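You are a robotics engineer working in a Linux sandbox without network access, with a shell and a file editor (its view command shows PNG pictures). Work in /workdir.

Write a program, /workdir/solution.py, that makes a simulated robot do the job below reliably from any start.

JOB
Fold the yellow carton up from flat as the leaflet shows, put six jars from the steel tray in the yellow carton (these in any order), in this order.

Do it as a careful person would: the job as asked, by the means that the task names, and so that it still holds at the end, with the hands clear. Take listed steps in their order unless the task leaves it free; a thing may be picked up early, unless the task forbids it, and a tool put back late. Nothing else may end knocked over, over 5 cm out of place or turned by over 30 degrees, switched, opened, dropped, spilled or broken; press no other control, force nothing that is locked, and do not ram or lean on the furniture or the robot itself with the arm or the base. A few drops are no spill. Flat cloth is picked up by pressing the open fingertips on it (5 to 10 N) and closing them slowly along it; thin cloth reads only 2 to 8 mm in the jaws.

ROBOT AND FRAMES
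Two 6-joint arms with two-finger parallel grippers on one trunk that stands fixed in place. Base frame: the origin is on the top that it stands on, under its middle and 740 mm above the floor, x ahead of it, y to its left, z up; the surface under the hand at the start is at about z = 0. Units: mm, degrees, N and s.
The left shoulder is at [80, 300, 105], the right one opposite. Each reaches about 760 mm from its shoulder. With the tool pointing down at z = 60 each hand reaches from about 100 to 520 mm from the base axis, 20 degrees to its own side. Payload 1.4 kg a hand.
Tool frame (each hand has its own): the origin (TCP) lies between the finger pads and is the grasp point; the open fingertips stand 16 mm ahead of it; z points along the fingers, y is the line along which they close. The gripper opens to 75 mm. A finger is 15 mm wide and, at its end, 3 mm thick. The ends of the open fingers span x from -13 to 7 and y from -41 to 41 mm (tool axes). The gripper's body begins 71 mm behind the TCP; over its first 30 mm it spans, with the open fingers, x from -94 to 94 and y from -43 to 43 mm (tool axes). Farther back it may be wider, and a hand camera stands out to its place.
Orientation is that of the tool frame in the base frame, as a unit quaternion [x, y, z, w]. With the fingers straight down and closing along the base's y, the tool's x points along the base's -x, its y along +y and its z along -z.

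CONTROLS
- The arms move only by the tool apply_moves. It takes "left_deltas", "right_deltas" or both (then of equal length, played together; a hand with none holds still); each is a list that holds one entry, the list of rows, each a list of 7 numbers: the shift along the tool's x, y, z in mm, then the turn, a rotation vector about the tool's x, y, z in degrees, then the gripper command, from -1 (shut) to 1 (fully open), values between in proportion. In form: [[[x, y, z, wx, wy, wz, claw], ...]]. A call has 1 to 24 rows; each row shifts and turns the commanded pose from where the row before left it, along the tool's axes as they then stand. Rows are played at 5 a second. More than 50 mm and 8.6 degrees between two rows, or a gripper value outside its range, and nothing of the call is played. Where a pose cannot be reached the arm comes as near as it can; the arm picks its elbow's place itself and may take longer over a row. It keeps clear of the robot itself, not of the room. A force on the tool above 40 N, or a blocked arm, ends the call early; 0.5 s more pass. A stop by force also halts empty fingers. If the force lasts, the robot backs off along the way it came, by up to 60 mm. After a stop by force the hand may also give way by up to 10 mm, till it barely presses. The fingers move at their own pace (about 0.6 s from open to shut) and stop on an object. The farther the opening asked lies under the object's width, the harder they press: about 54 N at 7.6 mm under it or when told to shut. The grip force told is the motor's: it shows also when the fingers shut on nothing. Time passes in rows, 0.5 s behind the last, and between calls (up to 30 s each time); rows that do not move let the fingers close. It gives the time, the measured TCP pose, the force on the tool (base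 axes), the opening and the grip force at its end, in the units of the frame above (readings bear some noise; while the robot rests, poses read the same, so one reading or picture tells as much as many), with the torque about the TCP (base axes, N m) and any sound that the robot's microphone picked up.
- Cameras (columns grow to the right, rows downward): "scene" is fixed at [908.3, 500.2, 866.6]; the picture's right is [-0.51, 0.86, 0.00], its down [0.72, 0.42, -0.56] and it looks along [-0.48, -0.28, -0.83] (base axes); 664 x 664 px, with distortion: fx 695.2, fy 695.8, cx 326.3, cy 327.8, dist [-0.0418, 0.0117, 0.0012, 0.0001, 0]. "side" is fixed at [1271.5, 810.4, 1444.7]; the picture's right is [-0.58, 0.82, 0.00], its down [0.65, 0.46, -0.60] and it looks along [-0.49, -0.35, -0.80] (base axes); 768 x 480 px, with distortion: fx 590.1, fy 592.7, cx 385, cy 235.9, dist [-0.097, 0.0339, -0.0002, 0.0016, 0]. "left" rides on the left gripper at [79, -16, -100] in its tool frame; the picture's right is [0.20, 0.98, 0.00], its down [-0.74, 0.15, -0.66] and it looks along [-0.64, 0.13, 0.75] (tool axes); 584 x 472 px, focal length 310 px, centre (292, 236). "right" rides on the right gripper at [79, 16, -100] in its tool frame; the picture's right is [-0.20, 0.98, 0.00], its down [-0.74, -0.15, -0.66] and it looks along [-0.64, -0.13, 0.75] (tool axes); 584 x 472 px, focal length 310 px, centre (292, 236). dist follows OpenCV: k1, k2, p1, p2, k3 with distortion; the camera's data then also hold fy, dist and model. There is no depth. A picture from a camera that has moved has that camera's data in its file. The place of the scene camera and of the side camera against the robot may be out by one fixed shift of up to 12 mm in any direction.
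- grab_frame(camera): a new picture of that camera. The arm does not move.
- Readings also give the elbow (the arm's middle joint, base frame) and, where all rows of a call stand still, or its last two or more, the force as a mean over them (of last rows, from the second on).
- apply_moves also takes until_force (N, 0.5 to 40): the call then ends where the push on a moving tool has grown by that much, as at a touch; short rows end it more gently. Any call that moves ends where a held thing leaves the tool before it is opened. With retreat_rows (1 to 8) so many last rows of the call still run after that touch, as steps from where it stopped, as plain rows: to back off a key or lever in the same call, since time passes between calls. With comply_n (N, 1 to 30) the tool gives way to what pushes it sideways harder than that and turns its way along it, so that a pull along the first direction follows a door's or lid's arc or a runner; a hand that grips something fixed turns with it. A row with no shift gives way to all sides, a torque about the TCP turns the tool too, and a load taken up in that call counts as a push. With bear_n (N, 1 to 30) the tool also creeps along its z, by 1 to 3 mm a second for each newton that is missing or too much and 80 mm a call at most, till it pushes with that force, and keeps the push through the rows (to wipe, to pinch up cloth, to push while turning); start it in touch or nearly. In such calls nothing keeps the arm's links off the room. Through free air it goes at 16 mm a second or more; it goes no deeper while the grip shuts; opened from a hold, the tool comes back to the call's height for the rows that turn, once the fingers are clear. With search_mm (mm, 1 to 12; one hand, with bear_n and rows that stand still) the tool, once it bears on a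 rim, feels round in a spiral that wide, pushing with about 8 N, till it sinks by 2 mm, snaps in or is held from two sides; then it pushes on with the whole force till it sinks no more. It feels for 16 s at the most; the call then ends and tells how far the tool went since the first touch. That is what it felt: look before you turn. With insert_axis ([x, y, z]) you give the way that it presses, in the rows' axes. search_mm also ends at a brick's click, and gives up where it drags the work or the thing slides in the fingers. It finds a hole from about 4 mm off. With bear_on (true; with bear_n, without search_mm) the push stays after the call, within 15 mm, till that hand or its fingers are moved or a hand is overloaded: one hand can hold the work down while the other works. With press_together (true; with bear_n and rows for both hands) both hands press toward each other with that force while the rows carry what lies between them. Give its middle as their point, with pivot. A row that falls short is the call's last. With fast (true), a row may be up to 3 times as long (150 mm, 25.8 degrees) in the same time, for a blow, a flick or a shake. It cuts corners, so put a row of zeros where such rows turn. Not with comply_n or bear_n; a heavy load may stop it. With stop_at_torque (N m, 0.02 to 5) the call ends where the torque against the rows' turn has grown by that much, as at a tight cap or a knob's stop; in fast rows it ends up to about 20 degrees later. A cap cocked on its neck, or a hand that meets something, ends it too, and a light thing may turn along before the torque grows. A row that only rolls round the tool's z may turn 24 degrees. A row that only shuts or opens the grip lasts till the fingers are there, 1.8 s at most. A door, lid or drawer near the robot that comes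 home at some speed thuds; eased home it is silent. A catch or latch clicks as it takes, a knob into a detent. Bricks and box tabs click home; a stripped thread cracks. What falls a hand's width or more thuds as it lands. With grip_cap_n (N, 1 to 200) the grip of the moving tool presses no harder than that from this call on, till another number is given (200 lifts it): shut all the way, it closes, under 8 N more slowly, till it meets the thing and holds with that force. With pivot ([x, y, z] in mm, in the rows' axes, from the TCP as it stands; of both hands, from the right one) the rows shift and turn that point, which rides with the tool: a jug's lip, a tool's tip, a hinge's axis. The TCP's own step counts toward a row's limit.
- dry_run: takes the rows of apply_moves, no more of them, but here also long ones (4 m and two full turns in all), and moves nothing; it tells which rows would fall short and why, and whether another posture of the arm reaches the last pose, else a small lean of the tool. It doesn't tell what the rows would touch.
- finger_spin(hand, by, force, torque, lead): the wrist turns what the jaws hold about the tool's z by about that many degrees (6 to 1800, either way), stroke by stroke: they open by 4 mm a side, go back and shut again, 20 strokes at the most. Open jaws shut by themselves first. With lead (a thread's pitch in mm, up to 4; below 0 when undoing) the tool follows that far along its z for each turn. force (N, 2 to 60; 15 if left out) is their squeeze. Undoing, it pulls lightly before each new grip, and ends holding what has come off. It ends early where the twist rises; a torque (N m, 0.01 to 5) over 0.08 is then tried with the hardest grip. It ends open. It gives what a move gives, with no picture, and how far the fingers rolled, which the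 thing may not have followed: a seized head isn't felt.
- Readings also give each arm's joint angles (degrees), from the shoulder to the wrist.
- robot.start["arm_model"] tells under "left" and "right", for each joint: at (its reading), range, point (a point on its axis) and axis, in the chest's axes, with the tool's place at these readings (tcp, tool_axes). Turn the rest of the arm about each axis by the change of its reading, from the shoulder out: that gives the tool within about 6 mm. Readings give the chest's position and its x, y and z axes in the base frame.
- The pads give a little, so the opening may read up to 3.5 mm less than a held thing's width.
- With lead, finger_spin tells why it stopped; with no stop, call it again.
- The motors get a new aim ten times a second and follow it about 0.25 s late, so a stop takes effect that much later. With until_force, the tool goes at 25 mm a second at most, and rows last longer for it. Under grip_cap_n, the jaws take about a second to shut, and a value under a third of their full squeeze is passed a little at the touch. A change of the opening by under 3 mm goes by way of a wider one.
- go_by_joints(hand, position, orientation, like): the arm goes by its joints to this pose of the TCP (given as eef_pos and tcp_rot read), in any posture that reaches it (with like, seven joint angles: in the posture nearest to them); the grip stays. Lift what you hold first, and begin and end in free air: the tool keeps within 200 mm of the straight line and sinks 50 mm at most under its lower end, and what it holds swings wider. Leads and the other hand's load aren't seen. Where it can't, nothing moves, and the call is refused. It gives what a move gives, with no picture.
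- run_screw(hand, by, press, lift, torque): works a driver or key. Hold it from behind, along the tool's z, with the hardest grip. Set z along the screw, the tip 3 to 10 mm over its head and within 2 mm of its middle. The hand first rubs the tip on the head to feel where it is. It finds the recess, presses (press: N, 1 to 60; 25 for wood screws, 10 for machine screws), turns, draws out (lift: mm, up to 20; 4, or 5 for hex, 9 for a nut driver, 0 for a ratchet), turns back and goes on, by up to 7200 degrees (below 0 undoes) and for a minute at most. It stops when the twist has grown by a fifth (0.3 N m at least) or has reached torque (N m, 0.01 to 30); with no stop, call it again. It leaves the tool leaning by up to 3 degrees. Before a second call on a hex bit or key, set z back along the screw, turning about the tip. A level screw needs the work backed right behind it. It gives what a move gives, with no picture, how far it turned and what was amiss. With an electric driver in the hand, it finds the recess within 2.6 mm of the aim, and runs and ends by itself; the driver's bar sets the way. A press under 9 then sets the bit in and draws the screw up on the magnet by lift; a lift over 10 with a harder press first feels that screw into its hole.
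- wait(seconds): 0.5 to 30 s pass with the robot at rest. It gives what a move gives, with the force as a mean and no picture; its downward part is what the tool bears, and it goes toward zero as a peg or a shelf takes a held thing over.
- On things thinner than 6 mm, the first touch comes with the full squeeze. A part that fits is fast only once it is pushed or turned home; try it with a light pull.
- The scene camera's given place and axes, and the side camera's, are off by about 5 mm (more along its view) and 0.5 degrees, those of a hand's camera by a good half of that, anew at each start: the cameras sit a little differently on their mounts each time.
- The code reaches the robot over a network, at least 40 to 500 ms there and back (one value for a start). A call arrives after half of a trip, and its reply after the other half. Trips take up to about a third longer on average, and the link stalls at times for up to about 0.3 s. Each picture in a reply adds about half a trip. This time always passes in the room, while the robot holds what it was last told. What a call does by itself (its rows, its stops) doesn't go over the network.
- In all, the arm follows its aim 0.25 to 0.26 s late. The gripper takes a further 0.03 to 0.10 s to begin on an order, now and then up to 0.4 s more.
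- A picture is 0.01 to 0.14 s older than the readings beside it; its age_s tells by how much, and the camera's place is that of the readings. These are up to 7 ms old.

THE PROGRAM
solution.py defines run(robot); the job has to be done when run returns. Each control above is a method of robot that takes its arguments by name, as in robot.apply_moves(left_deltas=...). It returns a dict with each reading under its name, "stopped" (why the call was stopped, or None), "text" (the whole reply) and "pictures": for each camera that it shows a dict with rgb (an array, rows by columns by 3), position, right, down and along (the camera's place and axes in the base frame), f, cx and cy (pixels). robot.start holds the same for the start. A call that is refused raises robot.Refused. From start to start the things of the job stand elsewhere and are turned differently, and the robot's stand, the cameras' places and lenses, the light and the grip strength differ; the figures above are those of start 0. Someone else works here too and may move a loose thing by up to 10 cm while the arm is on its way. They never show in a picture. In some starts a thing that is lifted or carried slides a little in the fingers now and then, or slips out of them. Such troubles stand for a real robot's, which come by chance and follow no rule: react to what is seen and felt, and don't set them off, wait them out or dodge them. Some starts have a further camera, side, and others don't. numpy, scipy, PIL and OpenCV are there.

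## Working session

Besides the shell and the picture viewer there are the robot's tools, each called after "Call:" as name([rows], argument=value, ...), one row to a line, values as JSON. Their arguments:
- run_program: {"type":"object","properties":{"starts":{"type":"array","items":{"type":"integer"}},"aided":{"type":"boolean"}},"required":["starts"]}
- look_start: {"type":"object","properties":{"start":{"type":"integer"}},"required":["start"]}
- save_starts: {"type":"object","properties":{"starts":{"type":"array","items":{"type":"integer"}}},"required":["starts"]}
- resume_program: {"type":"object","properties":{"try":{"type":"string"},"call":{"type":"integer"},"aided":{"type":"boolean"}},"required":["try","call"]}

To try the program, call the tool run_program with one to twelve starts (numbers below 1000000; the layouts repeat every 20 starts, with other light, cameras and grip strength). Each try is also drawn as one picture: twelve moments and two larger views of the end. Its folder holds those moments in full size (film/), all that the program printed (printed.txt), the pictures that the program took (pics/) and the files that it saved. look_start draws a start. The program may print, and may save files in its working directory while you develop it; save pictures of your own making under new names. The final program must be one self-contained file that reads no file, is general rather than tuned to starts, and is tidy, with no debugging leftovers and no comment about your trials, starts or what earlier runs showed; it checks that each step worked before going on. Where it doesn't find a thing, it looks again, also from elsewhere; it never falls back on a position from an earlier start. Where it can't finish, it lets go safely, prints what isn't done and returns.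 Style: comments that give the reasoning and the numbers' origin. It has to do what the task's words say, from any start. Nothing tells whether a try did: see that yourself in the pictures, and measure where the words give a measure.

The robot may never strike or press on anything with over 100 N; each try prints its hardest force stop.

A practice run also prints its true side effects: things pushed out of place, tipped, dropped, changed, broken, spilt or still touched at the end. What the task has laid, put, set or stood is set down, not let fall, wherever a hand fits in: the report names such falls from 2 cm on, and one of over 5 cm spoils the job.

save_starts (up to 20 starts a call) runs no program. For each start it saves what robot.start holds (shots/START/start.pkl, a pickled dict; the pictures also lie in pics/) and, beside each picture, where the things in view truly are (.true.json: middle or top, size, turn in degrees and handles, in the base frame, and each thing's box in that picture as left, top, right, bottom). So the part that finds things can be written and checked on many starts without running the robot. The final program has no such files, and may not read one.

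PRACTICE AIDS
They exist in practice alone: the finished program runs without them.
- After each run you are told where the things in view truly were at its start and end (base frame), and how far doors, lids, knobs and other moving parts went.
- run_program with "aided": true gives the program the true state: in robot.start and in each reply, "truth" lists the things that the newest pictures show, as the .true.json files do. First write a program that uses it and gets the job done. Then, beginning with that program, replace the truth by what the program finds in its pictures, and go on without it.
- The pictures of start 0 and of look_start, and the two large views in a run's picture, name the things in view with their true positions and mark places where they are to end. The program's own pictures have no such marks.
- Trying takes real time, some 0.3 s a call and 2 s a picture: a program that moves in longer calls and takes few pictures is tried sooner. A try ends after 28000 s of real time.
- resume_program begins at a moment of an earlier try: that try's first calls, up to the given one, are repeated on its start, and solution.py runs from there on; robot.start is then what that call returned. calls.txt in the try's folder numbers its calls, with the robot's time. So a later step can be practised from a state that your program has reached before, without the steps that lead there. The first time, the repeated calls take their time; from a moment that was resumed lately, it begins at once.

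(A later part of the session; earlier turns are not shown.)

```bash
cd /workdir && cat src/e_see.py
```

```text
# ---------------------------------------------------------------- pictures

# What the open fingers and the gripper hide in the hand camera's picture (pixels).
FINGERS = np.array([(207, 160), (10, 320), (45, 472), (490, 472), (545, 405), (480, 305), (390, 192), (366, 188),
                    (334, 290), (334, 358), (282, 358), (278, 382), (186, 378), (224, 195)])
JAR_RADIUS, JAR_TOP = 26.5, 104  # with its lid, standing on the tray


class View:
    """A picture, freed of the lens's distortion, and its camera. arm_q: the arm's joints as read then."""

    def __init__(self, picture, arm_q):
        self.q, self.on_hand = arm_q, "dist" not in picture
        self.given = np.array(picture["position"], float), np.column_stack([picture[k] for k in ("right", "down", "along")])
        self.place, self.axes = self.given
        self.focal = np.array([picture["f"], picture.get("fy", picture["f"])])
        self.centre = np.array([picture["cx"], picture["cy"]])
        rgb = np.ascontiguousarray(picture["rgb"])
        if not self.on_hand:
            matrix = np.vstack([np.column_stack([np.diag(self.focal), self.centre]), Z])
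            rgb = cv2.undistort(rgb, matrix, np.array(picture["dist"], float))
        self.rgb = cv2.GaussianBlur(rgb.astype(np.float32), (0, 0), 0.6)
        r, g, b = np.moveaxis(self.rgb, 2, 0)
        bright = self.rgb.max(2) + 15
        # Ratios of colours hardly change in shadow. The card reads about 0.7, what is in the jars 0.25 to 0.55,
        # the table's top and the floor 0.1 at most, the dark wood under that top up to 0.53.
        self.tint = (np.minimum(r, 1.2 * g) - b) / bright
        dark = np.clip((105 - r) / 50, 0, 1)
        self.yellow = np.clip((self.tint - 0.38 - 0.15 * dark) / (0.2 - 0.08 * dark), -1, 1)
        self.red = (r - np.maximum(g, b)) / bright
        self.hue = (g - b) / (abs(r - np.minimum(g, b)) + 10)  # near 0.1 on the lids, 0.4 on orange
        least = np.interp(r, (225, 250), (0.22, 0.07))  # the lamp's glare turns a lid pale pink
        self.lid = np.clip(np.minimum((self.red - least) / 0.12, (0.29 - self.hue) / 0.1), -1, 1)
        self.light = np.log(r + g + b + 30)
        self.hidden = np.zeros(r.shape, np.uint8)
        if self.on_hand:
            cv2.fillPoly(self.hidden, [FINGERS], 1)

    def mount(self, arm, error):
        """Puts the camera where it truly is. error: shift (mm) and turn (degrees) in its own axes."""
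        place, axes = self.given
        self.place, self.axes = place + axes @ error[:3], axes @ from_rotvec(error[3:])
        if self.on_hand:
            (p, R), true = forward(self.q), arm.pose(self.q)
            self.place, self.axes = true.p + true.R @ R.T @ (self.place - p), true.R @ R.T @ self.axes
        return self

    def pixels(self, points):
        local = (points - self.place) @ self.axes
        return local[..., :2] / np.maximum(local[..., 2:], 1) * self.focal + self.centre

    def rays(self, pixels):
        flat = (pixels - self.centre) / self.focal
        return flat @ self.axes[:, :2].T + self.axes[:, 2]

    def ground(self, pixels, z=0):
        rays = self.rays(pixels)
        return self.place + rays * (z - self.place[2]) / rays[..., 2:]

    def sample(self, image, pixels):
        """The image's values at rows of pixels; NaN where they are hidden or out of the picture."""
        pixels = np.clip(pixels, -9, 9999).astype(np.float32)
        values = cv2.remap(image, pixels, None, cv2.INTER_LINEAR, borderMode=cv2.BORDER_REPLICATE)
        values[cv2.remap(self.hidden, pixels, None, cv2.INTER_NEAREST, borderValue=1) > 0] = np.nan
        return values

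    def from_above(self, image, xs, ys, z=0):
        """The image laid out on the plane at height z: a row for each x, a column for each y."""
        points = np.stack(np.broadcast_arrays(xs[:, None], ys, z), -1)
        ahead = (points - self.place) @ self.axes[:, 2] > 20
        return np.where(ahead, self.sample(image, self.pixels(points)), np.nan)

    def drop_floor(self, edge):
        """The floor beyond the table's edge is red too. Against it, a lid is half as bright again and 0.1 warmer in hue."""
        beyond = self.ground(np.moveaxis(np.indices(self.lid.shape)[::-1], 0, -1))[..., 1] - edge
        floor = (beyond > 0) & (beyond < 150) & (self.lid > 0)
        if floor.sum() > 4000:
            brighter = self.rgb[..., 0] / np.median(self.rgb[floor, 0]) - 1.2
            warmer = self.hue - np.median(self.hue[floor]) - 0.05
            self.lid = np.where(beyond > -15, np.minimum(self.lid, np.maximum(-1, 5 * brighter + 16 * warmer)), self.lid)
        return self

    def hide_rod(self, a, b, radius):
        ends = np.round(self.pixels(np.array([a, b]))).astype(int).tolist()
        depth = min((a - self.place) @ self.axes[:, 2], (b - self.place) @ self.axes[:, 2])
        if depth > 60:
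            cv2.line(self.hidden, *ends, 1, int(2 * radius * self.focal[0] / depth) + 1)

    def hide(self, arm, jars=(), leaflet=None):
        """Marks what the arm and the jars may cover, and the leaflet, whose drawings are yellow too."""
        p, R, points, axes = chain(self.q + arm.zero)
        p, points = p + arm.shift, points + arm.shift
        self.hide_rod(BASE + 30 * Z, points[1], 52)
        if not self.on_hand:
            body = p + R @ [-44, 0, -85]
            for a, b, radius in zip(points[1:5], [*points[2:5], body], (48, 48, 58, 52)):
                self.hide_rod(a, b, radius)
            knuckle = points[2] + rot(axes[2], -30) @ (points[3] - points[2]) / 3  # the forearm is cranked
            self.hide_rod(knuckle, points[3], 46)
            self.hide_rod(body, p + R @ CAMERA, 22)
            for side in SIDES:
                self.hide_rod(p + R @ [-40, 45 * side, -70], p + R @ [-5, 38 * side, 8], 18)
            self.hide_rod(p + R @ [-40, -45, -70], p + R @ [-40, 45, -70], 36)
        for jar in jars:
            self.hide_rod(np.r_[jar, 20], np.r_[jar, JAR_TOP - 10], JAR_RADIUS + 7)
        if leaflet is not None and not self.on_hand:
            face = placed([[-215, 90, 10], [215, 90, 10], [215, -60, 270], [-215, -60, 270]], leaflet[None])[0]
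            cv2.fillPoly(self.hidden, [np.round(self.pixels(face)).astype(np.int32)], 1)
        return self


def settle(residuals, x, prior, sigma, scale):
    """Least squares that gives little weight to residuals far over scale, with a prior on each number."""
    r, step = residuals(x), np.zeros(len(x))
    J = np.column_stack([(residuals(x + 0.01 * way) - r) / 0.01 for way in np.eye(len(x))])
    for _ in range(6):
        weight = 0.15 / (scale ** 2 + (r + J @ step) ** 2)  # neighbouring points on an edge share their error
        step = -np.linalg.solve(J.T * weight @ J + np.diag(sigma ** -2.), J.T * weight @ r + (x - prior) / sigma ** 2)
    return x + step


def crossing(values, steps):
    """For each row, the step at which it best parts into positive before and negative after; else NaN."""
    k = np.minimum(np.cumsum(np.nan_to_num(values), 1).argmax(1), len(steps) - 2)
    before, after = values[np.arange(len(k)), k], values[np.arange(len(k)), k + 1]
    return np.where((before > 0) & (after < 0), steps[k] + (steps[1] - steps[0]) * before / (before - after + 1e-9), np.nan)


# ---------------------------------------------------------------- finding the carton

def faces(carton):
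    """The panels' corners (padded to five) and normals in the base frame."""
    corners, normals = zip(*carton.panels().values())
    corners = np.array([np.vstack([c, c[:5 - len(c)]]) for c in corners])
    return carton.world(corners), np.array(normals) @ rot(Z, carton.place[2]).T


def first_hit(view, pixels, corners, normals):
    """The depth at which each pixel's ray first meets the card; infinite where it passes by."""
    rays = view.rays(pixels)
    depth = np.einsum("pi,pi->p", corners[:, 0] - view.place, normals) / (rays @ normals.T + 1e-9)
    sides = np.cross(corners - view.place, np.roll(corners, -1, 1) - view.place)
    turns = np.einsum("ni,pki->npk", rays, sides)
    inside = (turns >= -1e-6).all(2) | (turns <= 1e-6).all(2)
    return np.where(inside & (depth > 0), depth, np.inf).min(1)


class Edges:
    """Points on the carton's visible edges, each matched to the place in a picture where that edge lies.
    Against the background that is where the yellow ends; card against card shows as a change of shade."""

    def __init__(self, view, carton, radius, shades=False):
        corners, normals = faces(carton)
        lengths = norm(np.roll(corners, -1, 1) - corners)
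        spots = np.array([(p, k, (i + 0.5) / n) for (p, k), length in np.ndenumerate(lengths)
                          for n in [int(length / 11 + 0.3)] for i in range(n)])
        self.view, self.panel, self.corner, self.share = view, spots[:, 0].astype(int), spots[:, 1].astype(int), spots[:, 2:]
        self.face = np.zeros((len(spots), 1))
        points = self.points(corners, normals)
        at = view.pixels(points)
        along = view.pixels(corners[self.panel, (self.corner + 1) % 5]) - at
        across = unit(along[:, ::-1] * [1, -1] + 1e-9)
        inward = view.pixels(corners.mean(1)[self.panel]) - at
        across *= -np.sign((across * inward).sum(1) + 1e-9)[:, None]
        depth = (points - view.place) @ view.axes[:, 2]
        seen = (depth > 40) & (first_hit(view, at, corners, normals) > depth - 5)
        free = [np.isinf(first_hit(view, at + far * across, corners, normals)) for far in (1.5, 3.5, radius)]
        outline = seen & np.all(free, 0)
        # Of the card's two faces, the one that stands farther out in the picture makes the outline.
        lean = ((view.pixels(points + normals[self.panel]) - at) * across).sum(1)
        self.face = (np.sign(lean) * outline * CARD / 2)[:, None]
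        at = view.pixels(self.points(corners, normals))
        steps = np.linspace(-radius, radius, int(min(4 * radius, 60)) + 1)
        lines = at[:, None] + steps[:, None] * across[:, None]
        yellow = view.sample(view.yellow, lines)
        offset = crossing(yellow, steps)
        outline &= np.isfinite(yellow[:, len(steps) // 2])
        self.good = outline & np.isfinite(offset)
        self.found, self.sought = self.good.sum(), outline.sum()
        self.weight = np.ones(len(at))
        if shades:
            slope = abs(np.gradient(view.sample(view.light, lines), steps, axis=1))
            k = np.nan_to_num(slope * np.exp(-(steps / radius) ** 2)).argmax(1)
            shaded = seen & ~np.any(free, 0) & (slope[np.arange(len(k)), k] > 0.08) & (yellow.min(1) > -0.5)
            offset[shaded], self.weight[shaded] = steps[k][shaded], 0.5
            self.good |= shaded
        self.across, self.target = across, at + np.nan_to_num(offset)[:, None] * across

    def points(self, corners, normals):
        a, b = corners[self.panel, self.corner], corners[self.panel, (self.corner + 1) % 5]
        return a + (b - a) * self.share + self.face * normals[self.panel]

    def residuals(self, corners, normals):
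        off = self.view.pixels(self.points(corners, normals)) - self.target
        return ((off * self.across).sum(1) * self.weight)[self.good]


SHRINK = 3  # the coarse search works on a picture this many times smaller


def silhouette(view, carton, shrink=1):
    image = np.zeros(np.array(view.hidden.shape) // shrink, np.uint8)
    for outline in (view.pixels(faces(carton)[0]) + 0.5) / shrink - 0.5:
        cv2.fillConvexPoly(image, np.round(outline * 16).astype(np.int32), 1, shift=4)
    return image


def coarse_place(view, carton, shift, turn):
    """The place within shift (mm) and turn (degrees) of the carton's at which it covers the most yellow."""
    evidence = view.yellow * (view.hidden == 0)
    evidence = cv2.resize(evidence, tuple(np.array(evidence.shape[::-1]) // SHRINK), interpolation=cv2.INTER_AREA)
    middle = view.pixels(carton.world([0, 0, 0]))
    pad = int(shift * view.focal[0] / norm(carton.world([0, 0, 0]) - view.place) / SHRINK) + 1
    evidence = np.pad(evidence, pad)
    best = []
    for yaw in carton.place[2] + np.arange(-turn, turn + 1, 6):
        image = silhouette(view, carton.moved([*carton.place[:2], yaw]), SHRINK)
        x, y, w, h = cv2.boundingRect(image)
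        scores = cv2.matchTemplate(evidence[y:y + h + 2 * pad, x:x + w + 2 * pad],
                                   image[y:y + h, x:x + w].astype(np.float32), cv2.TM_CCORR)
        # Where the arm hides much, many places score alike; then the nearest is meant.
        scores -= 0.3 * np.hypot(*(np.indices(scores.shape) - pad)) + 0.1 * abs(yaw - carton.place[2])
        _, score, _, at = cv2.minMaxLoc(scores)
        best.append((score, *view.ground(middle + (np.array(at) - pad) * SHRINK)[:2], yaw))
    return carton.moved(max(best)[1:])


def fit_carton(views, carton, loose=None, radii=(10, 5, 3)):
    """Refines the place, and the folds in loose (crease: how far off it may be), on the edges in these pictures.
    Also gives the share of the outline that the first of them confirms."""
    loose = loose or {}
    prior = x = np.r_[carton.place, [carton.folds[crease] for crease in loose]]
    sigma = np.array([30, 30, 10, *loose.values()], float)

    def model(x):
        return carton.moved(x[:3], zip(loose, x[3:]))

    def residuals(x):
        panels = faces(model(x))
        return np.concatenate([e.residuals(*panels) / (1 + e.view.on_hand) for e in edges])

    for radius in radii:  # the hand's camera shows things about twice as large
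        edges = [Edges(view, model(x), radius * (1 + view.on_hand), shades=bool(loose) and radius < 6) for view in views]
        x = settle(residuals, x, prior, sigma, radius / 5)
    edges = Edges(views[0], model(x), 2.5)
    across = edges.across[edges.good]
    pinned = min(1, np.linalg.eigvalsh(across.T @ across)[0] / 2)  # edges that all run one way confirm nothing
    return model(x), pinned * edges.found / max(edges.sought, 40)


def covered(view, carton):
    """How much more yellow than other things the carton's outline takes in (square mm)."""
    area = (view.focal[0] / norm(carton.world([0, 0, 0]) - view.place)) ** 2  # pixels to a square mm
    return view.yellow[(silhouette(view, carton) > 0) & (view.hidden == 0)].sum() / area


def likeliest(views, carton, options, shift):
    """Of the carton as expected and these other folds, the one that covers the most yellow; the expected folds
    win a near tie. A great flap that stands otherwise misleads about the place, so that is sought again within shift."""
    carton = fit_carton(views, carton, radii=(6, 3))[0]
    scored = []
    for folds in [{}] + options:
        other = carton.moved(folds=folds)
        if shift:
            other = fit_carton(views, coarse_place(views[0], other, shift, 6), radii=(6, 3))[0]
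        change = max([abs(deg - carton.folds[crease]) for crease, deg in folds.items()], default=0)
        scored.append((sum(covered(view, other) for view in views) - 4 * change, other))
    return max(scored, key=lambda entry: entry[0])[1]


def calibrate(arm, views, touches, blank):
    """The flat blank, seen from several postures and touched, is the calibration target: it gives the
    joints' zero errors, both cameras' errors, and the blank's own place. Priors are the task's figures."""
    prior = x = np.r_[np.zeros(21), blank.place]
    sigma = np.array([0.5, 2, 2, 4, 4, 4, 2, 2, 6, 3, 3, 3, 0.4, 0.4, 0.4, 12, 12, 12, 0.7, 0.7, 0.7, 50, 50, 20])

    def apply(x):
        arm.zero, arm.shift = x[:6], x[6:9]
        for view in views:
            view.mount(arm, x[9:15] if view.on_hand else x[15:21])
        return blank.moved(x[21:])

    def residuals(x):
        model = faces(apply(x))
        # The touch counts as much as a whole edge. The lowest corner of the shut tips is what touched.
        heights = [way.p[2] + (SHUT_TIPS @ way.R[2]).min() - CARD for way in map(arm.pose, touches)]
        return np.concatenate([e.residuals(*model) for e in edges] + [np.repeat(heights, 20) * 0.5])

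    for radius in (60, 40, 20, 10, 5, 3, 3):
        carton = apply(x)
        edges = [Edges(view, carton, radius if view.on_hand else max(3, radius / 5)) for view in views]
        x = settle(residuals, x, prior, sigma, radius / 6)
    carton = apply(x)
    edges = [Edges(view, carton, 8 if view.on_hand else 3) for view in views]
    return carton, x[9:15], x[15:21], min(e.found / max(e.sought, 1) for e in edges)


SHUT_TIPS = np.array([[x, y, TIP] for x in (-9, 3) for y in (-3, 3)], float)


# ---------------------------------------------------------------- finding the table's edge, the leaflet and the jars

def straight_edge(rises, xs, ys, slopes, length):
    """The stretch of that length along which the pictures change most: its two ends.
    rises: for each picture, from above, the change toward greater y."""
    rises = np.array(rises)
    rise = (np.nansum(rises, 0) / np.maximum(np.isfinite(rises).sum(0), 1)).astype(np.float32)
    step, best = ys[1] - ys[0], []
    count = int(length / (xs[1] - xs[0]))
    for slope in slopes:
        columns = np.arange(len(ys)) + slope * (xs[:, None] - xs.mean()) / step
        sheared = ndimage.map_coordinates(rise, np.broadcast_arrays(np.arange(len(xs))[:, None], columns), order=1)
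        summed = np.cumsum(sheared, 0)
        scores = (summed[count:] - summed[:-count]) / count
        i, k = np.unravel_index(scores.argmax(), scores.shape)
        best.append((scores[i, k], [[x, ys[k] + slope * (x - xs.mean())] for x in xs[[i, i + count]]]))
    return np.array(max(best)[1])


def find_table_edge(views):
    """The y at which the grey top ends and the red floor shows. Only from above the top is that the edge itself."""
    xs, ys = np.arange(100, 700, 6.), np.arange(280, 520, 1.)
    rises = [np.clip(view.from_above(view.red, xs, ys + 2.5) - view.from_above(view.red, xs, ys - 2.5), -0.3, 0.3)
             for view in views if view.on_hand]
    return straight_edge(rises, xs, ys, np.arange(-0.06, 0.061, 0.005), 580)[:, 1].mean()


def find_leaflet(views):
    """The place of the leaflet (420 x 193 mm), from its foot, where the table's grey gives way to paler card."""
    xs, ys = np.arange(0, 800, 6.), np.arange(-130, 110, 2.)
    rises = []
    for view in views:
        light = np.where((view.yellow > 0) | (view.lid > 0), np.nan, view.light)
        rises.append(np.clip(view.from_above(light, xs, ys - 4) - view.from_above(light, xs, ys + 4), -0.15, 0.15))
    a, b = straight_edge(rises, xs, ys, np.arange(-0.4, 0.41, 0.01), 420)
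    yaw = angle(*(b - a)[::-1])
    return np.r_[(a + b) / 2 - 96 * (rot(Z, yaw) @ Y)[:2], yaw]


LID_HEIGHT = 14


def fit_lid(view, middle, top):
    """Refines a lid's middle on its outline: far off that is the top's rim, near by the lower rim.
    Also gives the share of the outline that the picture confirms."""
    out = rot(Z, np.arange(0, 360, 10)) @ X
    for radius in (9, 5, 3):
        far = out[:, :2] @ (middle - view.place[:2]) > -JAR_RADIUS
        heights = np.where(far, top, top - LID_HEIGHT)[:, None] * Z
        steps = np.linspace(-radius, radius, 25)
        lines = np.r_[middle, 0] + heights[:, None] + (JAR_RADIUS + steps[:, None]) * out[:, None]
        offset = crossing(view.sample(view.lid, view.pixels(lines)), steps)
        good = np.isfinite(offset)
        middle = middle + settle(lambda x: out[good, :2] @ x - offset[good], np.zeros(2), 0, np.full(2, 20.), radius / 4)
    return middle, np.mean(abs(np.nan_to_num(offset, nan=9)) < 2.2)


def find_lids(view, top, low=(120, -150), high=(920, 380)):
    """The middles of the red lids whose tops are at that height, between the corners low and high."""
    xs, ys = (np.arange(a - 40, b + 40, 3.) for a, b in zip(low, high))
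    red = np.nan_to_num(view.from_above(view.lid, xs, ys, top - LID_HEIGHT / 2)).astype(np.float32)
    far = np.hypot(*np.mgrid[-14:15, -14:15]) * 3
    disc, ring = (cv2.filter2D(red, -1, mask / mask.sum()) for mask in (far < 22, (far > 33) & (far < 42)))
    score = np.where(disc > 0.3, disc - 0.6 * ring, 0)
    lids = []
    while score.max() > 0.7:
        i, k = np.unravel_index(score.argmax(), score.shape)
        middle, share = fit_lid(view, np.array([xs[i], ys[k]]), top)
        if share > 0.4 and all(norm(middle - other) > 40 for other in lids):
            lids.append(middle)
        score[np.hypot(xs[:, None] - xs[i], ys - ys[k]) < 30] = 0
    return np.reshape(lids, (-1, 2))


# Patches of a jar's surface, round its middle, with z toward the lid. A row gives a ring of them: its radius,
# z and width, and how far it faces up. The first four rings are the lid; the rest is what shows through the glass.
RINGS = np.array([(7, 50, 13, 90), (20, 50, 13, 90), (JAR_RADIUS, 46.5, 7, 0), (JAR_RADIUS, 39.5, 7, 0),
                  *((22, z, 13, 0) for z in range(24, -42, -13)), (12, -47, 22, -90)]).repeat(12, 0)
SPOKES = rot(Z, 30 * np.arange(len(RINGS))) @ X
PATCHES = RINGS[:, :1] * SPOKES + RINGS[:, 1:2] * Z
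PATCH_AREAS = np.pi / 6 * RINGS[:, :1] * RINGS[:, 2:3] * (cos(RINGS[:, 3:]) * SPOKES + sin(RINGS[:, 3:]) * Z)
ON_LID, ON_LABEL = RINGS[:, 1] > 35, abs(RINGS[:, 1] + 5) < 25


def jar_pose(lie):
    """A jar's middle and axes, for its lie or rows of them: x, y, and the heading and the rise of its lid end."""
    x, y, heading, rise = lie.T
    return np.stack([x, y, 3 + JAR_RADIUS * cos(rise) + 50 * abs(sin(rise))], -1), rot(Z, heading) @ rot(Y, 90 - rise)


def standing(jars):
    return np.c_[jars, np.tile((0, 90), (len(jars), 1))]


def claims(view, carton, lies):
    """What is known to cover each pixel: 1 a wall of the carton, 2 one of these jars, 3 its lid."""
    foot = carton.world(np.array([[1, 1, 0], [-1, 1, 0], [-1, -1, 0], [1, -1, 0], [1, 1, 0]]) * [HALF_U - 3, HALF_V, 0])
    foot = np.linspace(foot[:-1], foot[1:], 5, axis=1).reshape(-1, 3)  # in pieces, as some are behind the hand's camera
    jars = [middle + PATCHES * [1.2, 1.2, 1.08] @ R.T for middle, R in zip(*jar_pose(lies))]
    image = np.zeros(view.hidden.shape, np.float32)
    for kind, things in enumerate(([np.array([a, b, a + 60 * Z, b + 60 * Z]) for a, b in zip(foot, foot[1:])], jars,
                                   [np.vstack([jar[ON_LID], jar[ON_LID] + 0.1 * (jar[-1] - jar[0])]) for jar in jars]), 1):
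        for points in things:
            if ((points - view.place) @ view.axes[:, 2]).min() > 30:
                cv2.fillConvexPoly(image, cv2.convexHull(np.round(view.pixels(points)).astype(np.int32)), kind)
    return image


def likeness(view, lies, claimed):
    """For each lie, the area (square mm) of the jar that the picture confirms, less what it denies: of the lid and of
    the body. Then the area that is in view. Known things may hide the jar, and their colours do not count for it."""
    middles, R = jar_pose(lies)
    points, areas = middles[:, None] + PATCHES @ R.swapaxes(1, 2), PATCH_AREAS @ R.swapaxes(1, 2)
    pixels = view.pixels(points)
    tint, lid, claim = (view.sample(image, pixels) for image in (view.tint, view.lid, claimed))
    filled = np.minimum(np.clip((tint - 0.19) / 0.08, -1, 1), 0.3 - 0.7 * lid)
    filled = np.minimum(filled, np.maximum((0.62 - tint) / 0.06, np.where(ON_LABEL, 0.3, -0.7)))  # the label is as yellow as card
    votes = np.nan_to_num(np.where(ON_LID, lid, filled))
    seen = np.maximum(0, (areas * unit(view.place - points)).sum(-1)) * ((claim < 0.5) | ((votes > 0.3) & (claim < 1.5 + ON_LID)))
    return np.array([votes * seen @ ON_LID, votes * seen @ ~ON_LID, seen.sum(1)])


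def align(view, lies):
    """Far out the arm sags more than it reads. Lowers and turns the hand's camera till it shows these jars' lids best."""
    place, axes, sigma = view.place, view.axes, np.array([8, 1.5, 1.2])

    def misfit(x):
        view.place, view.axes = place - x[0] * Z, axes @ from_rotvec([*x[1:], 0])
        return 100 * ((x / sigma) ** 2).sum() - likeness(view, lies, 0 * view.tint)[0].sum()

    misfit(optimize.minimize(misfit, np.zeros(3), method="Nelder-Mead",
                             options=dict(initial_simplex=np.vstack([np.diag(sigma), -sigma / 2]), maxfev=90)).x)


def likeliest_lie(views, carton, others, spots, guess=None):
    """The lie of one more jar, round any of the spots, that these pictures bear out best, by a search that narrows in;
    None if they bear out none. A guess stands unless it is clearly beaten."""
    claimed = [claims(view, carton, others) for view in views]

    def shown(lies):  # the scene camera's place is known best
        return sum(likeness(view, lies, claim) * (1 if view.on_hand else 2) for view, claim in zip(views, claimed))

    def rating(lies):
        lid, body, _ = shown(lies)
        askew = np.minimum(abs(lies[:, 3]), 90 - lies[:, 3]) > 0  # that takes something to prop it up, and is rare
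        alone = norm(lies[:, None, :2] - others[:, :2]).min(1, initial=99) > 40
        return (1.5 * lid + body) * (1 - 0.12 * askew) * np.interp(lid, (0, 400), (0.3, 1)) * alone

    if guess is not None:
        lid, body, area = shown(guess[None])[:, 0]
        if lid + body > 0.6 * area:
            return guess
    lies = np.c_[spots, np.zeros((len(spots), 2))]
    lies = lies[np.argsort(-np.maximum(*(shown(lies + turn)[1] for turn in ([0, 0, 45, 0], [0, 0, 135, 0]))))[:70]]
    turns = [(0, 0, 0, 90)] + [(0, 0, heading + rise / 2, rise) for heading in range(0, 360, 30) for rise in (0, 45)]
    lies, chance = (lies[:, None] + turns).reshape(-1, 4), np.random.default_rng(0)
    for spread in (12, 9, 6, 4, 2.5, 1.5, 0):
        best = lies[np.argsort(-rating(lies))[:20]]
        lies = np.vstack([best, best.repeat(20, 0) + chance.normal(0, spread, (400, 4)) * [1, 1, 1.3, 1.6]])
        lies[:, 3] = np.where(lies[:, 3] > 75, 90, lies[:, 3].clip(-60) * (abs(lies[:, 3]) > 7))
    lid, body, area = shown(best[:1])[:, 0]
    if guess is not None and rating(guess[None])[0] > rating(best[:1])[0] * (0.5 if best[0, 3] == 90 else 0.85):
        return guess
    return best[0] if lid > 400 and lid + body > max(3000, 0.3 * area) else None


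def sort_out(views, carton, jars, table):
    """The lies of all the jars that the pictures show. jars: where the first of them shows lids at a standing jar's height."""
    lies, spots = standing(jars), np.mgrid[100:820:16, -60:400:16, 0:1].reshape(3, -1).T
    spots = spots[table.clearance(spots) > 10, :2]
    for view in views[1:] * bool(len(jars)):
        align(view, lies)
    for _ in jars:
        lie = likeliest_lie(views, carton, lies[1:], spots[norm(spots - lies[0, :2]) < 120], lies[0])
        lies = lies[1:] if lie is None else np.vstack([lies[1:], lie])
    while len(lies) < 6 and (lie := likeliest_lie(views, carton, lies, spots)) is not None:
        lies = np.vstack([lies, lie])
    return lies


TRAY, RIM = np.array([140., 95]), 14  # half its length and width; its rim's height
TRAY_CORNERS = np.array([[1, 1, 0], [-1, 1, 0], [-1, -1, 0], [1, -1, 0]]) * np.r_[TRAY, 0]
TRAY_JARS = np.array([[u, v, 0] for u in (-87, 0, 87) for v in (-43.5, 43.5)])  # how the jars are set out on it


def find_tray(view, middle, yaws, shift, jars):
    """The place, within shift (mm) of middle, at which the tray's rim lies on the most edges,
    and the most jars stand as they were set out; they may hide much of the rim."""
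    cell = 2.5
    xs, ys = (np.arange(-shift - 175, shift + 176, cell) + at for at in middle)
    slopes = np.nan_to_num(np.gradient(view.from_above(view.light, xs, ys, 3))).astype(np.float32)
    to_jar = np.hypot(xs[:, None, None] - jars[:, 0], ys[:, None] - jars[:, 1]).min(2, initial=99)
    best = []
    for yaw in yaws:
        corners, mask = (TRAY_CORNERS @ rot(Z, -yaw))[:, :2], np.zeros((141, 141), np.float32)
        mask[tuple(np.round((TRAY_JARS @ rot(Z, -yaw))[:, :2].T / cell + 70).astype(int))] = 0.15
        score = cv2.matchTemplate(np.exp(-(to_jar / 12) ** 2).astype(np.float32), mask, cv2.TM_CCORR)
        for k in (0, 1):  # each pair of sides counts only the edges that run along it
            across = unit(corners[k + 1] - corners[k + 2])
            edges = np.minimum(abs(np.tensordot(across, slopes, 1)) / 0.12, 1).astype(np.float32)
            mask = np.zeros((141, 141), np.float32)
            for a, b in (corners[k:k + 2], -corners[k:k + 2]):
                cv2.line(mask, *np.round(np.array([a, b])[:, ::-1] / cell + 70).astype(int).tolist(), 1, 2)
            score = score + cv2.matchTemplate(edges, mask, cv2.TM_CCORR) / mask.sum()
        _, top, _, (k, i) = cv2.minMaxLoc(score)
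        best.append((top, xs[i + 70], ys[k + 70], yaw))
    return np.array(max(best)[1:])
```

```bash
cd /workdir && cat src/f_eyes.py
```

```text
# ---------------------------------------------------------------- what is known of the scene

# Postures (joint angles) from which the hand camera sees the blank, the table's edge and the leaflet.
# They differ widely in every joint, so that each joint's zero error shows.
SURVEY = np.array([[-18, 17, 100, 82, 41, 48], [-27, 5, 96, 79, 48, 103], [-25, -5, 80, 80, 50, 90],
                   [-12, -36, 124, 82, 53, 79], [10, -40, 110, 84, 90, 0], [40, 1, 106, 82, 105, -9]], float)
ASIDE = np.array([[-60, -36, 124, 82, 90, 0], [10, -40, 110, 84, 90, 0]], float)  # out of the scene camera's way
END = ("outer", "top", "inner")
# What an end may look like: flat, lifted, sprung back from a roll, half rolled, tucked in.
END_STATES = [(0, 0, 0), (25, 0, 0), (50, 0, 0), (70, 0, 0), (0, 35, 0), (25, 25, 0), (45, 12, 12), (46, 30, 8),
              (40, 15, 40), (30, 60, 6), (50, 54, 8), (50, 52, 30), (52, 42, 62), (75, 70, 50), (90, 80, 100)]


def fold_options(creases):
    """The other ways in which these creases may have been left."""
    if creases[0][0] == "outer":
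        return [dict(zip(creases, state)) for state in END_STATES]
    return [{creases[0]: deg} for deg in range(-50 if creases[0][0] == "ear" else 0, 111, 10)]


def end_creases(side):
    return [(name, side) for name in END]


def fallen_block(lie):
    return Block(lie[:3], (50 * cos(lie[3]) + JAR_RADIUS * abs(sin(lie[3])), JAR_RADIUS), 0, 2 * jar_pose(lie)[0][2])


class Eyes:
    """Keeps track of the carton, the jars, the tray, the leaflet and the table's edge."""

    def __init__(self, arm):
        self.arm = arm
        self.errors = {"left": np.zeros(6), "scene": np.zeros(6)}
        self.jars, self.fallen, self.leaflet, self.edge, self.seemed = np.zeros((0, 2)), [], None, np.inf, np.zeros(3)

    def snap(self, camera="scene"):
        picture = self.arm.robot.grab_frame(camera=camera)["pictures"][camera]
        return View(picture, self.arm.q).mount(self.arm, self.errors[camera]).drop_floor(self.edge)

    def masked(self, view):
        return view.hide(self.arm, self.jars, self.leaflet)

    def go(self, joints):
        way = self.arm.pose(joints).but(gap=75)
        self.arm.play(self.arm.route(way, 130) + [way])

    def find_blank(self, view):
        self.jars = find_lids(view, JAR_TOP)
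        blank = coarse_place(self.masked(view), Carton(320, 200, 0), 160, 84)
        return fit_carton([view], coarse_place(view, blank, 40, 6))[0]

    def touch(self, blank):
        """The joints' readings with the shut fingertips resting on the blank."""
        arm = self.arm
        down = at_tip(blank.world([0, 0, CARD]), tool(-Z, Y), 0)
        down = arm.eased(down)
        up = arm.eased(down.but(35 * Z))
        arm.play(arm.route(up, 40) + arm.line(up, down.but(force=-8 * Z), 12) + [down.but(force=-8 * Z)])
        for deeper in (8, 16):
            if arm.now.p[2] < arm.aim.p[2] + 7:  # nothing holds the hand back yet
                arm.play([down.but(-deeper * Z, force=-8 * Z)] * 2)
        joints = arm.q
        arm.play([up])
        return joints

    def survey(self):
        """Finds everything, and the errors of the arm and the cameras."""
        arm = self.arm
        for needed in (0.72, 0.72, 0.6, 0.5):  # less of the outline is confirmed if somebody moves the blank meanwhile
            views = [self.snap()]
            touches = [self.touch(self.find_blank(views[0]))]
            for k, joints in enumerate(SURVEY):
                self.go(joints)
                views.append(self.masked(self.snap("left")))
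                if k in (3, 5):
                    views.append(self.snap())
                    blank = self.find_blank(views[-1])
            self.carton, self.errors["left"], self.errors["scene"], share = calibrate(arm, views, touches, blank)
            if share > needed:
                break
            arm.zero, arm.shift, self.errors = np.zeros(6), np.zeros(3), dict.fromkeys(self.errors, np.zeros(6))
        else:
            raise Trouble("the flat carton was not found")
        self.edge, self.leaflet = find_table_edge(views), find_leaflet(views)
        self.look(self.carton)
        if not len(self.jars):
            raise Trouble("the jars were not found")
        self.tray = find_tray(self.view, np.median(self.jars, 0), np.arange(0, 180, 3), 100, self.jars)

    def table(self, tray=True, but=None):
        """The things to keep clear of, without the jar that stands at `but`."""
        blocks = [POLE, Block(self.leaflet, (220, 96), lean=0.5, height=270)] + [Block(self.tray, TRAY, 0, RIM)] * tray
        jars = [Block([*jar, 0], rounding=JAR_RADIUS, height=JAR_TOP) for jar in self.jars] + [*map(fallen_block, self.fallen)]
        return Table(self.edge, blocks + [jar for jar in jars if but is None or norm(jar.place[:2] - but) > 20])

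    def match(self, guess, creases=(), more=()):
        """The carton in a new picture (and any more), and the share of its outline that the picture confirms."""
        view = self.view = self.snap()
        self.jars = find_lids(view, JAR_TOP)
        carton, views = coarse_place(self.masked(view), guess, 130, 36), [view, *more]
        if creases:
            carton = likeliest(views, carton, fold_options(creases), 45 * (len(creases) > 1))
        loose = {crease: 4 for crease, deg in carton.folds.items() if abs(deg) > 5}
        return fit_carton(views, carton, {**loose, **dict.fromkeys(creases, 10)})

    def peer(self, carton, side):
        """A picture of an end from over the carton's floor; the scene camera may see that end edge-on."""
        arm = self.arm
        way = arm.eased(carton.ways([Way([side * 80, 0, 165], tool(0.2 * side * X - Z, side * Y), 75)])[0])
        arm.play(arm.route(way, 135) + [way])
        view = self.masked(self.snap("left"))
        self.go(ASIDE[0])
        return view

    def sees_lid(self, jar):
        """Whether the hand's camera shows a standing jar there. It goes by the lid's side; the glossy top mirrors the hand."""
        view, heights = self.snap("left"), np.arange(JAR_TOP + 10, JAR_TOP - 40, -2.)
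        facing = rot(Z, angle(*(view.place[:2] - jar)[::-1]) + np.arange(-55, 56, 10)) @ X
        side = np.r_[jar, 0] + JAR_RADIUS * facing + heights[:, None, None] * Z
        red = np.nan_to_num(view.sample(view.lid, view.pixels(side))).mean(1)
        # Far out the arm sags more than it reads, so the lid's lower rim seems some 6 mm higher.
        return red.max() > 0.55 and abs(crossing(red[None], heights)[0] - (JAR_TOP - LID_HEIGHT + 6)) < 11

    def peek(self, spot):
        """A picture of that spot from over the jars, in the part of the hand camera's view that the fingers leave free."""
        arm, out = self.arm, unit(np.r_[spot, 0] - BASE)
        lean = np.interp(radius(spot), (300, 650), (8, 35))
        R = tool(out * sin(lean) - Z * cos(lean), np.cross(Z, out))
        sight = R @ unit([-0.3, 0.06, 1.05])
        way = arm.eased(Way(np.r_[spot, 30] - R @ CAMERA + sight * (160 + (R @ CAMERA)[2]) / sight[2], R, 75))
        if self.table().hand_room(way.p, way.R) > 15:
            arm.play(arm.route(way, 130) + [way] * 2)
        return self.snap("left")

    def search(self):
        """Looks the table over with the hand's camera too. The scene camera alone may miss a jar,
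        or take the lid of a fallen one for that of a standing one farther off."""
        ends = self.carton.place[:2], self.tray[:2]
        views = [self.snap()] + [self.peek(BASE[:2] + far * unit(np.average(ends, 0, (1 - share, share)) - BASE[:2]))
                                 for far, share in zip((640, 530, 420, 310, 210), (1, 1, 0.5, 0, 0))]
        lids = find_lids(views[0], JAR_TOP)
        lies = sort_out([view.hide(self.arm, (), self.leaflet) for view in views], self.carton, lids,
                        Table(self.edge, self.table().blocks[:2] + [TURRET]))
        self.jars, self.fallen = lies[lies[:, 3] == 90, :2], lies[lies[:, 3] != 90]

    def look(self, guess, creases=(), more=()):
        """Finds the carton again after a step that should have left it as guessed, but may have left these
        creases otherwise. Where the picture does not bear that out, the arm steps aside for another."""
        seen = [self.match(guess, creases, more)]
        for joints in ASIDE:
            if seen[-1][1] < 0.75:
                self.go(joints)
                seen.append(self.match(guess, creases, more))
        self.carton, share = max(seen, key=lambda result: result[1])
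        if share < 0.5:
            raise Trouble("the carton is not to be made out")

    def in_place(self):
        """Whether the carton still lies where it was seen. If it seems to have gone to the same place
        as the last time, a better look has put that right since: the arm hides too much of it."""
        carton, share = self.match(self.carton)
        moved = share > 0.6 and apart(carton.place, np.array([self.carton.place, self.seemed]), 130).min() > 9
        if moved:
            self.carton, self.seemed = carton, carton.place
        return not moved

    def confirm(self):
        if not self.in_place():
            raise Trouble("the carton has been moved")
```

```bash
cd /workdir && cat src/a_kin.py src/b_arm.py src/c_box.py
```

```text
import itertools
import re

import cv2
import numpy as np
from scipy import ndimage, optimize, sparse
from scipy.sparse import csgraph
from scipy.spatial.transform import Rotation

X, Y, Z = np.eye(3)


class Trouble(Exception):
    """A step could not be done; the message says which."""


# ---------------------------------------------------------------- geometry

def sin(deg):
    return np.sin(np.radians(deg))


def cos(deg):
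    return np.cos(np.radians(deg))


def angle(y, x):
    return np.degrees(np.arctan2(y, x))


def wrap(deg):
    return (deg + 180) % 360 - 180


def norm(v):
    return np.linalg.norm(v, axis=-1)


def unit(v):
    v = np.asarray(v, float)
    return v / norm(v)[..., None]


def rot(axis, deg):
    """Rotation matrices about one axis, for one angle or an array of them."""
    x, y, z = unit(axis)
    k = np.array([[0, -z, y], [z, 0, -x], [-y, x, 0]])
    a = np.radians(np.asarray(deg, float))[..., None, None]
    return np.eye(3) + np.sin(a) * k + (1 - np.cos(a)) * (k @ k)


def rotvec(R):
    return np.degrees(Rotation.from_matrix(R).as_rotvec())


def from_rotvec(w):
    return Rotation.from_rotvec(np.radians(w)).as_matrix()


def tool(z, y):
    """The tool's axes for fingers that point along z and close along y."""
    z = unit(z)
    y = unit(y - z * np.dot(y, z))
    return np.column_stack([np.cross(y, z), y, z])


def span(a, b, step):
    """Even steps from a (left out) to b, none longer than step."""
    return np.linspace(a, b, max(1, int(np.ceil(abs(b - a) / step))) + 1)[1:]


# ---------------------------------------------------------------- kinematics
# Lengths and ranges of the left arm, as robot.start["arm_model"] gives them.
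# Its third joint never moves and is left out here.

BASE = np.array([60., 300, 0])
UPPER_ARM, FOREARM, ELBOW_BEND = 264, np.hypot(245, 60), angle(60, 245)
WRIST_TO_TCP = np.array([44, 0, 166.3])
Q_MIN = np.array([-148, -88, ELBOW_BEND + 12, -88, 2, -118.])  # elbow kept off the stretched pose
Q_MAX = np.array([173, 118, 175, 88, 178, 118.])
DOWN = np.diag([-1., 1, -1])
CAMERA = np.array([79., -16, -100])  # the hand's camera, in tool axes
TIP = 16  # the fingertips stand this far ahead of the TCP
STIFFNESS = np.array([80, 80, 80, 20, 10, 10.])  # N m/rad, from the arm's give under a known force


def radius(points):
    """The distance from the arm's upright axis."""
    return norm(points[..., :2] - BASE[:2])


def chain(q):
    """TCP place and axes, and each joint's point and axis."""
    r1 = rot(Z, -q[0])
    shoulder = BASE + r1 @ [20, 0, 105]
    elbow = shoulder + r1 @ rot(Y, q[1]) @ [0, 0, UPPER_ARM]
    fore = elbow + r1 @ rot(Y, q[1] + q[2] - 90) @ [245, 0, 60]
    r4 = r1 @ rot(Y, q[1] + q[2] + q[3] - 180)
    wrist = fore + r4 @ [0, 0, -74]
    r5 = r4 @ rot(X, q[4] - 90)
    R = r5 @ rot(Z, q[5]) @ DOWN
    points = np.array([BASE, shoulder, elbow, fore, wrist, wrist])
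    axes = np.array([-Z, r1[:, 1], r1[:, 1], r1[:, 1], r4[:, 0], r5[:, 2]])
    return wrist + R @ WRIST_TO_TCP, R, points, axes


def forward(q):
    return chain(q)[:2]


def inverse(p, R):
    """Joint angles (elbow up) for one pose or arrays of poses; NaN out of reach."""
    x, y, z = np.moveaxis(p - R @ WRIST_TO_TCP - BASE, -1, 0)
    out = np.hypot(x, y)
    # The tool's axes as seen along and across the arm's own plane.
    along = (x * R[..., 0, 2] + y * R[..., 1, 2]) / out
    across = (x[..., None] * R[..., 1, :] - y[..., None] * R[..., 0, :]) / out[..., None]
    pitch = angle(along, R[..., 2, 2]) % 360
    r, h = out - 20 - 74 * sin(pitch), z - 105 - 74 * cos(pitch)
    c = (r * r + h * h - UPPER_ARM ** 2 - FOREARM ** 2) / (2 * UPPER_ARM * FOREARM)
    bend = np.degrees(np.arccos(np.where(abs(c) <= 1, c, np.nan)))
    q2 = angle(r, h) - angle(FOREARM * sin(bend), UPPER_ARM + FOREARM * cos(bend))
    q3 = bend + ELBOW_BEND
    q5 = 90 + np.degrees(np.arcsin(np.clip(across[..., 2], -1, 1)))
    return np.stack([-angle(y, x), q2, q3, pitch - q2 - q3, q5, angle(-across[..., 0], across[..., 1])], -1)


def margin(q):
    """Degrees left to the nearest joint limit."""
    return np.nan_to_num(np.minimum(q - Q_MIN, Q_MAX - q).min(-1), nan=-99)


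def give(q, force, at):
    """How far the soft joints must be led on for the arm to press with that force there."""
    _, _, points, axes = chain(q)
    return np.degrees((np.cross((at - points) / 1000, force) * axes).sum(1) / STIFFNESS)


# ---------------------------------------------------------------- the arm

class Way:
    """A waypoint: TCP place and axes, opening, and the force to press with at the fingertips."""

    def __init__(self, p, R, gap=None, force=None):
        self.p, self.R, self.gap, self.force = np.array(p, float), R, gap, force

    def but(self, shift=(0, 0, 0), back=0, gap=None, force=None):
        return Way(self.p + shift - back * self.R[:, 2], self.R, self.gap if gap is None else gap, force)


def at_tip(tip, R, gap, side=0, force=None):
    """The waypoint that puts one fingertip (side: its sign on the tool's y; 0: their middle) there."""
    return Way(tip - R @ [0, side * gap / 2, TIP], R, gap, force)


class Arm:
    """The left arm, moved in true coordinates: its readings corrected by the joints' zero errors."""

    def __init__(self, robot):
        self.robot = robot
        self.zero, self.shift, self.clicks = np.zeros(6), np.zeros(3), 0
        self.read(robot.start)
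        self.aim_q, self.aim_gap = self.q, 75

    def read(self, reply):
        self.reply = reply
        self.q = inverse(np.array(reply["left_eef_pos"], float), Rotation.from_quat(reply["left_tcp_rot"]).as_matrix())
        self.gap = reply["left_finger_gap"]
        self.force = np.array(reply["left_contact_force"], float)
        self.clicks += reply.get("text", "").count("click")

    def pose(self, q):
        p, R = forward(q + self.zero)
        return Way(p + self.shift, R)

    @property
    def now(self):
        return self.pose(self.q)

    @property
    def aim(self):
        return self.pose(self.aim_q)

    def joints(self, p, R):
        return inverse(p - self.shift, R) - self.zero

    def eased(self, way):
        """The wrist cannot point down high up or far out: lean the fingers outward till it can.
        Failing that, the nearest pose that the joints allow."""
        out = unit((way.p - BASE) * [1, 1, 0])
        leans = rot(np.cross(out, Z), np.arange(0, 70, 2)) @ way.R
        for pull in (0, 25, 50, 100):
            q = self.joints(way.p - pull * out, leans)
            k = np.minimum(margin(q), 1.5).argmax()
            if margin(q[k]) > -30:
                break
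        else:
            raise Trouble("a pose is out of the arm's reach")
        return self.pose(np.clip(q[k], Q_MIN + 1, Q_MAX - 1)).but(gap=way.gap)

    def feasible(self, way):
        return way if margin(self.joints(way.p, way.R)) > 0 else self.eased(way)

    def play(self, ways, insist=False, **options):
        """Goes through the waypoints, joint by joint between them. False if the robot stopped early.
        With insist it goes on where it only stopped because card slid in the jaws."""
        rows, q0, gap = [], self.aim_q, self.aim_gap
        for index, way in enumerate(ways):
            q = self.joints(way.p, way.R)
            if margin(q) < -3:
                raise Trouble("a pose is out of the arm's reach")
            if way.force is not None:
                q = q + give(q + self.zero, way.force, way.p + TIP * way.R[:, 2] - self.shift)
            q = np.clip(q, Q_MIN + 0.4, Q_MAX - 0.4)
            gap = gap if way.gap is None else float(np.clip(way.gap, 0, 75))
            for n in itertools.count(1):
                qs = np.linspace(q0, q, n + 1)
                poses = [forward(x) for x in qs]
                steps = [np.r_[Ra.T @ (pb - pa), rotvec(Ra.T @ Rb)] for (pa, Ra), (pb, Rb) in zip(poses, poses[1:])]
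                if all(norm(s[:3]) < 45 and norm(s[3:]) < 8.55 for s in steps):  # a row's limits
                    break
            rows += [([*map(float, s), gap / 37.5 - 1], x, gap, index) for s, x in zip(steps, qs[1:])]
            q0 = q
        for i in range(0, len(rows), 24):
            part = rows[i:i + 24]
            _, self.aim_q, self.aim_gap, _ = part[-1]
            self.read(self.robot.apply_moves(left_deltas=[[row[0] for row in part]], **options))
            text = self.reply["text"]
            if self.reply["stopped"] or "out of reach" in text:
                row = re.search(r"in row (\d+)", text)
                _, _, self.aim_gap, index = part[min(int(row[1]), len(part)) - 1 if row else -1]
                self.aim_q = self.q  # the robot has dropped the rest of the command
                return insist and "left the tool" in text and self.play(ways[index:], True, **options)
        return True

    def line(self, a, b, step=25, turn=8):
        """Waypoints along the straight line from a to b."""
        w = rotvec(a.R.T @ b.R)
        n = int(max(1, np.ceil(norm(b.p - a.p) / step), np.ceil(norm(w) / turn)))
        return [Way(a.p + (b.p - a.p) * k / n, a.R @ from_rotvec(w * k / n), b.gap, b.force) for k in range(1, n + 1)]

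    def glide(self, a, b, step=25):
        """As line, for free air, where a waypoint may be eased."""
        return [self.feasible(way) for way in self.line(a, b, step)]

    def route(self, goal, clear):
        """Waypoints to the goal, joint by joint, with the whole hand at least `clear` high on the way."""
        start = self.aim
        qs = np.linspace(self.aim_q, self.joints(goal.p, goal.R), 40)
        if np.isnan(qs).any():
            raise Trouble("a pose is out of the arm's reach")
        ways, last, gap = [], start, None
        for q in qs[1:-1]:
            way = self.pose(q)
            free = min(norm((way.p - start.p)[:2]), norm((way.p - goal.p)[:2]))
            free += 0.5 * min(norm(rotvec(start.R.T @ way.R)), norm(rotvec(goal.R.T @ way.R)))
            low = min(lowest(start), lowest(goal))
            way.p[2] += max(0, min(clear, low + 2 * free) - lowest(way))
            if lowest(way) > clear - 15 or len(ways) > 20:
                gap = goal.gap  # not before the fingers are out from among things
            ways.append(self.eased(way.but(gap=gap)))
        kept = []
        for way, ahead in zip(ways, ways[1:] + [goal]):
            if norm(ahead.p - last.p) > 44 or norm(rotvec(last.R.T @ ahead.R)) > 8.4:
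                kept.append(way)
                last = way
        return kept + [goal]

    def withdraw(self):
        """Opens the fingers and draws them back and up, out of whatever they were at."""
        here = self.now.but(gap=min(75, self.gap + 30))
        back = self.eased(here.but(back=50 * (lowest(here) < 110)))
        up = self.eased(back.but(max(0, 110 - lowest(back)) * Z))
        self.play([here, here] + self.glide(here, back) + self.glide(back, up), insist=True, grip_cap_n=200)

    def wait(self, seconds):
        self.read(self.robot.wait(seconds=seconds))


# The corners of the open fingertips and of the gripper's body, in tool axes, as the task gives them.
HAND = np.array([[x, y, TIP] for x in (-13, 7) for y in (-41, 41)] +
                [[x, y, -71] for x in (-94, 94) for y in (-43, 43)], float)


def lowest(way):
    return way.p[2] + (HAND @ way.R[2]).min()


# ---------------------------------------------------------------- the carton
# Its frame: origin under the floor's middle, u along the long side, v across, z up.
# The blank's measures (mm) are read off pictures of it lying flat.

CARD = 3
HALF_U, HALF_V = 130.5, 91.5  # the floor, to its creases
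WALL, EAR_ROOT, EAR = 52.9, 127.3, 87.3  # a long wall's height and half length; an ear's length
OUTER, TOP, INNER = 53.5, 7, 50.6  # an end: outer wall, the strip on top, inner wall without its tabs
SIDES = (1, -1)
# Each panel's outline: along its crease, and away from it.
OUTLINES = {
    "wall": [(-EAR_ROOT, 0), (EAR_ROOT, 0), (EAR_ROOT, WALL), (-EAR_ROOT, WALL)],
    "ear": [(2.9, 0), (50.5, 0), (46.5, 63), (35.5, EAR), (2.9, EAR)],
    "outer": [(-92.7, 0), (92.7, 0), (92.7, OUTER), (-92.7, OUTER)],
    "top": [(-90, 0), (90, 0), (90, TOP), (-90, TOP)],
    "inner": [(-89, 0), (89, 0), (86.5, INNER), (-86.5, INNER)],
}
TAB = [(32, INNER), (65, INNER), (65, INNER + 3), (32, INNER + 3)]
CREASES = ([("wall", v) for v in SIDES] + [("ear", u, v) for u in SIDES for v in SIDES] +
           [(name, u) for u in SIDES for name in ("outer", "top", "inner")])


class Hinge:
    """A crease in the carton's frame: a point on it, its direction, and the way the unfolded flap
    points (out) and folds to (up)."""

    def __init__(self, point, along, out, up):
        self.point, self.along, self.out, self.up = np.array(point, float), along, out, up

    def flap(self, deg):
        """The flap's direction and its inner face's normal when folded by deg."""
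        return self.out * cos(deg) + self.up * sin(deg), self.up * cos(deg) - self.out * sin(deg)

    def next(self, deg, length):
        """The parallel crease at the far side of the flap."""
        out, up = self.flap(deg)
        return Hinge(self.point + length * out, self.along, out, up)

    def grip(self, deg, radius, place, sign, pitch, gap=0):
        """Fingers astride the flap, their tips `radius` from the crease and `place` along it.
        They may lean along the crease by pitch; sign tells which finger is inside."""
        out, up = self.flap(deg)
        R = tool(self.along * sin(pitch) - out * cos(pitch), sign * up)
        return at_tip(self.point + place * self.along + radius * out, R, gap)


class Carton:
    """Where the carton lies and how far each crease is folded."""

    def __init__(self, x, y, yaw, folds=None):
        self.place = np.array([x, y, yaw], float)
        self.folds = dict(folds or dict.fromkeys(CREASES, 0.))

    def moved(self, place=None, folds=()):
        return Carton(*(self.place if place is None else place), {**self.folds, **dict(folds)})

    def world(self, points):
        return np.asarray(points, float) @ rot(Z, self.place[2]).T + [*self.place[:2], 0]

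    def ways(self, ways):
        """Waypoints in the carton's frame, turned into the base frame."""
        R = rot(Z, self.place[2])
        return [Way(self.world(w.p), R @ w.R, w.gap, None if w.force is None else R @ w.force) for w in ways]

    def hinge(self, crease):
        name, side = crease[:2]
        if name == "wall":
            return Hinge([0, side * HALF_V, CARD / 2], X, side * Y, Z)
        if name == "ear":
            wall = ("wall", crease[2])
            hinge = self.hinge(wall)
            out, up = hinge.flap(self.folds[wall])
            return Hinge(hinge.point + side * EAR_ROOT * X, out, side * X, up)
        if name == "outer":
            return Hinge([side * HALF_U, 0, CARD / 2], Y, side * X, Z)
        below, length = (("outer", side), OUTER) if name == "top" else (("top", side), TOP)
        return self.hinge(below).next(self.folds[below], length)

    def panels(self):
        """Each panel's corners, in the middle of the card, and its inner face's normal."""
        floor = [[u * HALF_U, v * HALF_V, CARD / 2] for u, v in ((1, 1), (-1, 1), (-1, -1), (1, -1))]
        panels = {("floor",): (np.array(floor), Z)}
        for crease in CREASES:
            hinge = self.hinge(crease)
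            out, up = hinge.flap(self.folds[crease])
            panels[crease] = hinge.point + np.array(OUTLINES[crease[0]]) @ [hinge.along, out], up
            for v in SIDES * (crease[0] == "inner"):
                panels["tab", crease[1], v] = hinge.point + np.array(TAB) @ [v * hinge.along, out], up
        return panels

    def rim(self):
        """Points along the edges of the flaps, which hem in the floor, at most 45 mm apart."""
        points = np.vstack([np.linspace(a, b, int(norm(b - a) / 45) + 2)[1:]
                            for name, (corners, _) in self.panels().items() if name[0] not in ("floor", "top", "tab")
                            for a, b in zip(corners, np.roll(corners, 1, 0))])
        return points[np.sort(np.unique(np.round(points / [14, 14, 30]), axis=0, return_index=True)[1])]

    def walls(self):
        """The finished carton's four walls."""
        return ([Block([*self.world([0, v * HALF_V, 0])[:2], self.place[2]], (HALF_U, 0), 3, 57) for v in SIDES] +
                [Block([*self.world([u * (HALF_U - 3), 0, 0])[:2], self.place[2]], (0, HALF_V), 6, 57) for u in SIDES])
```

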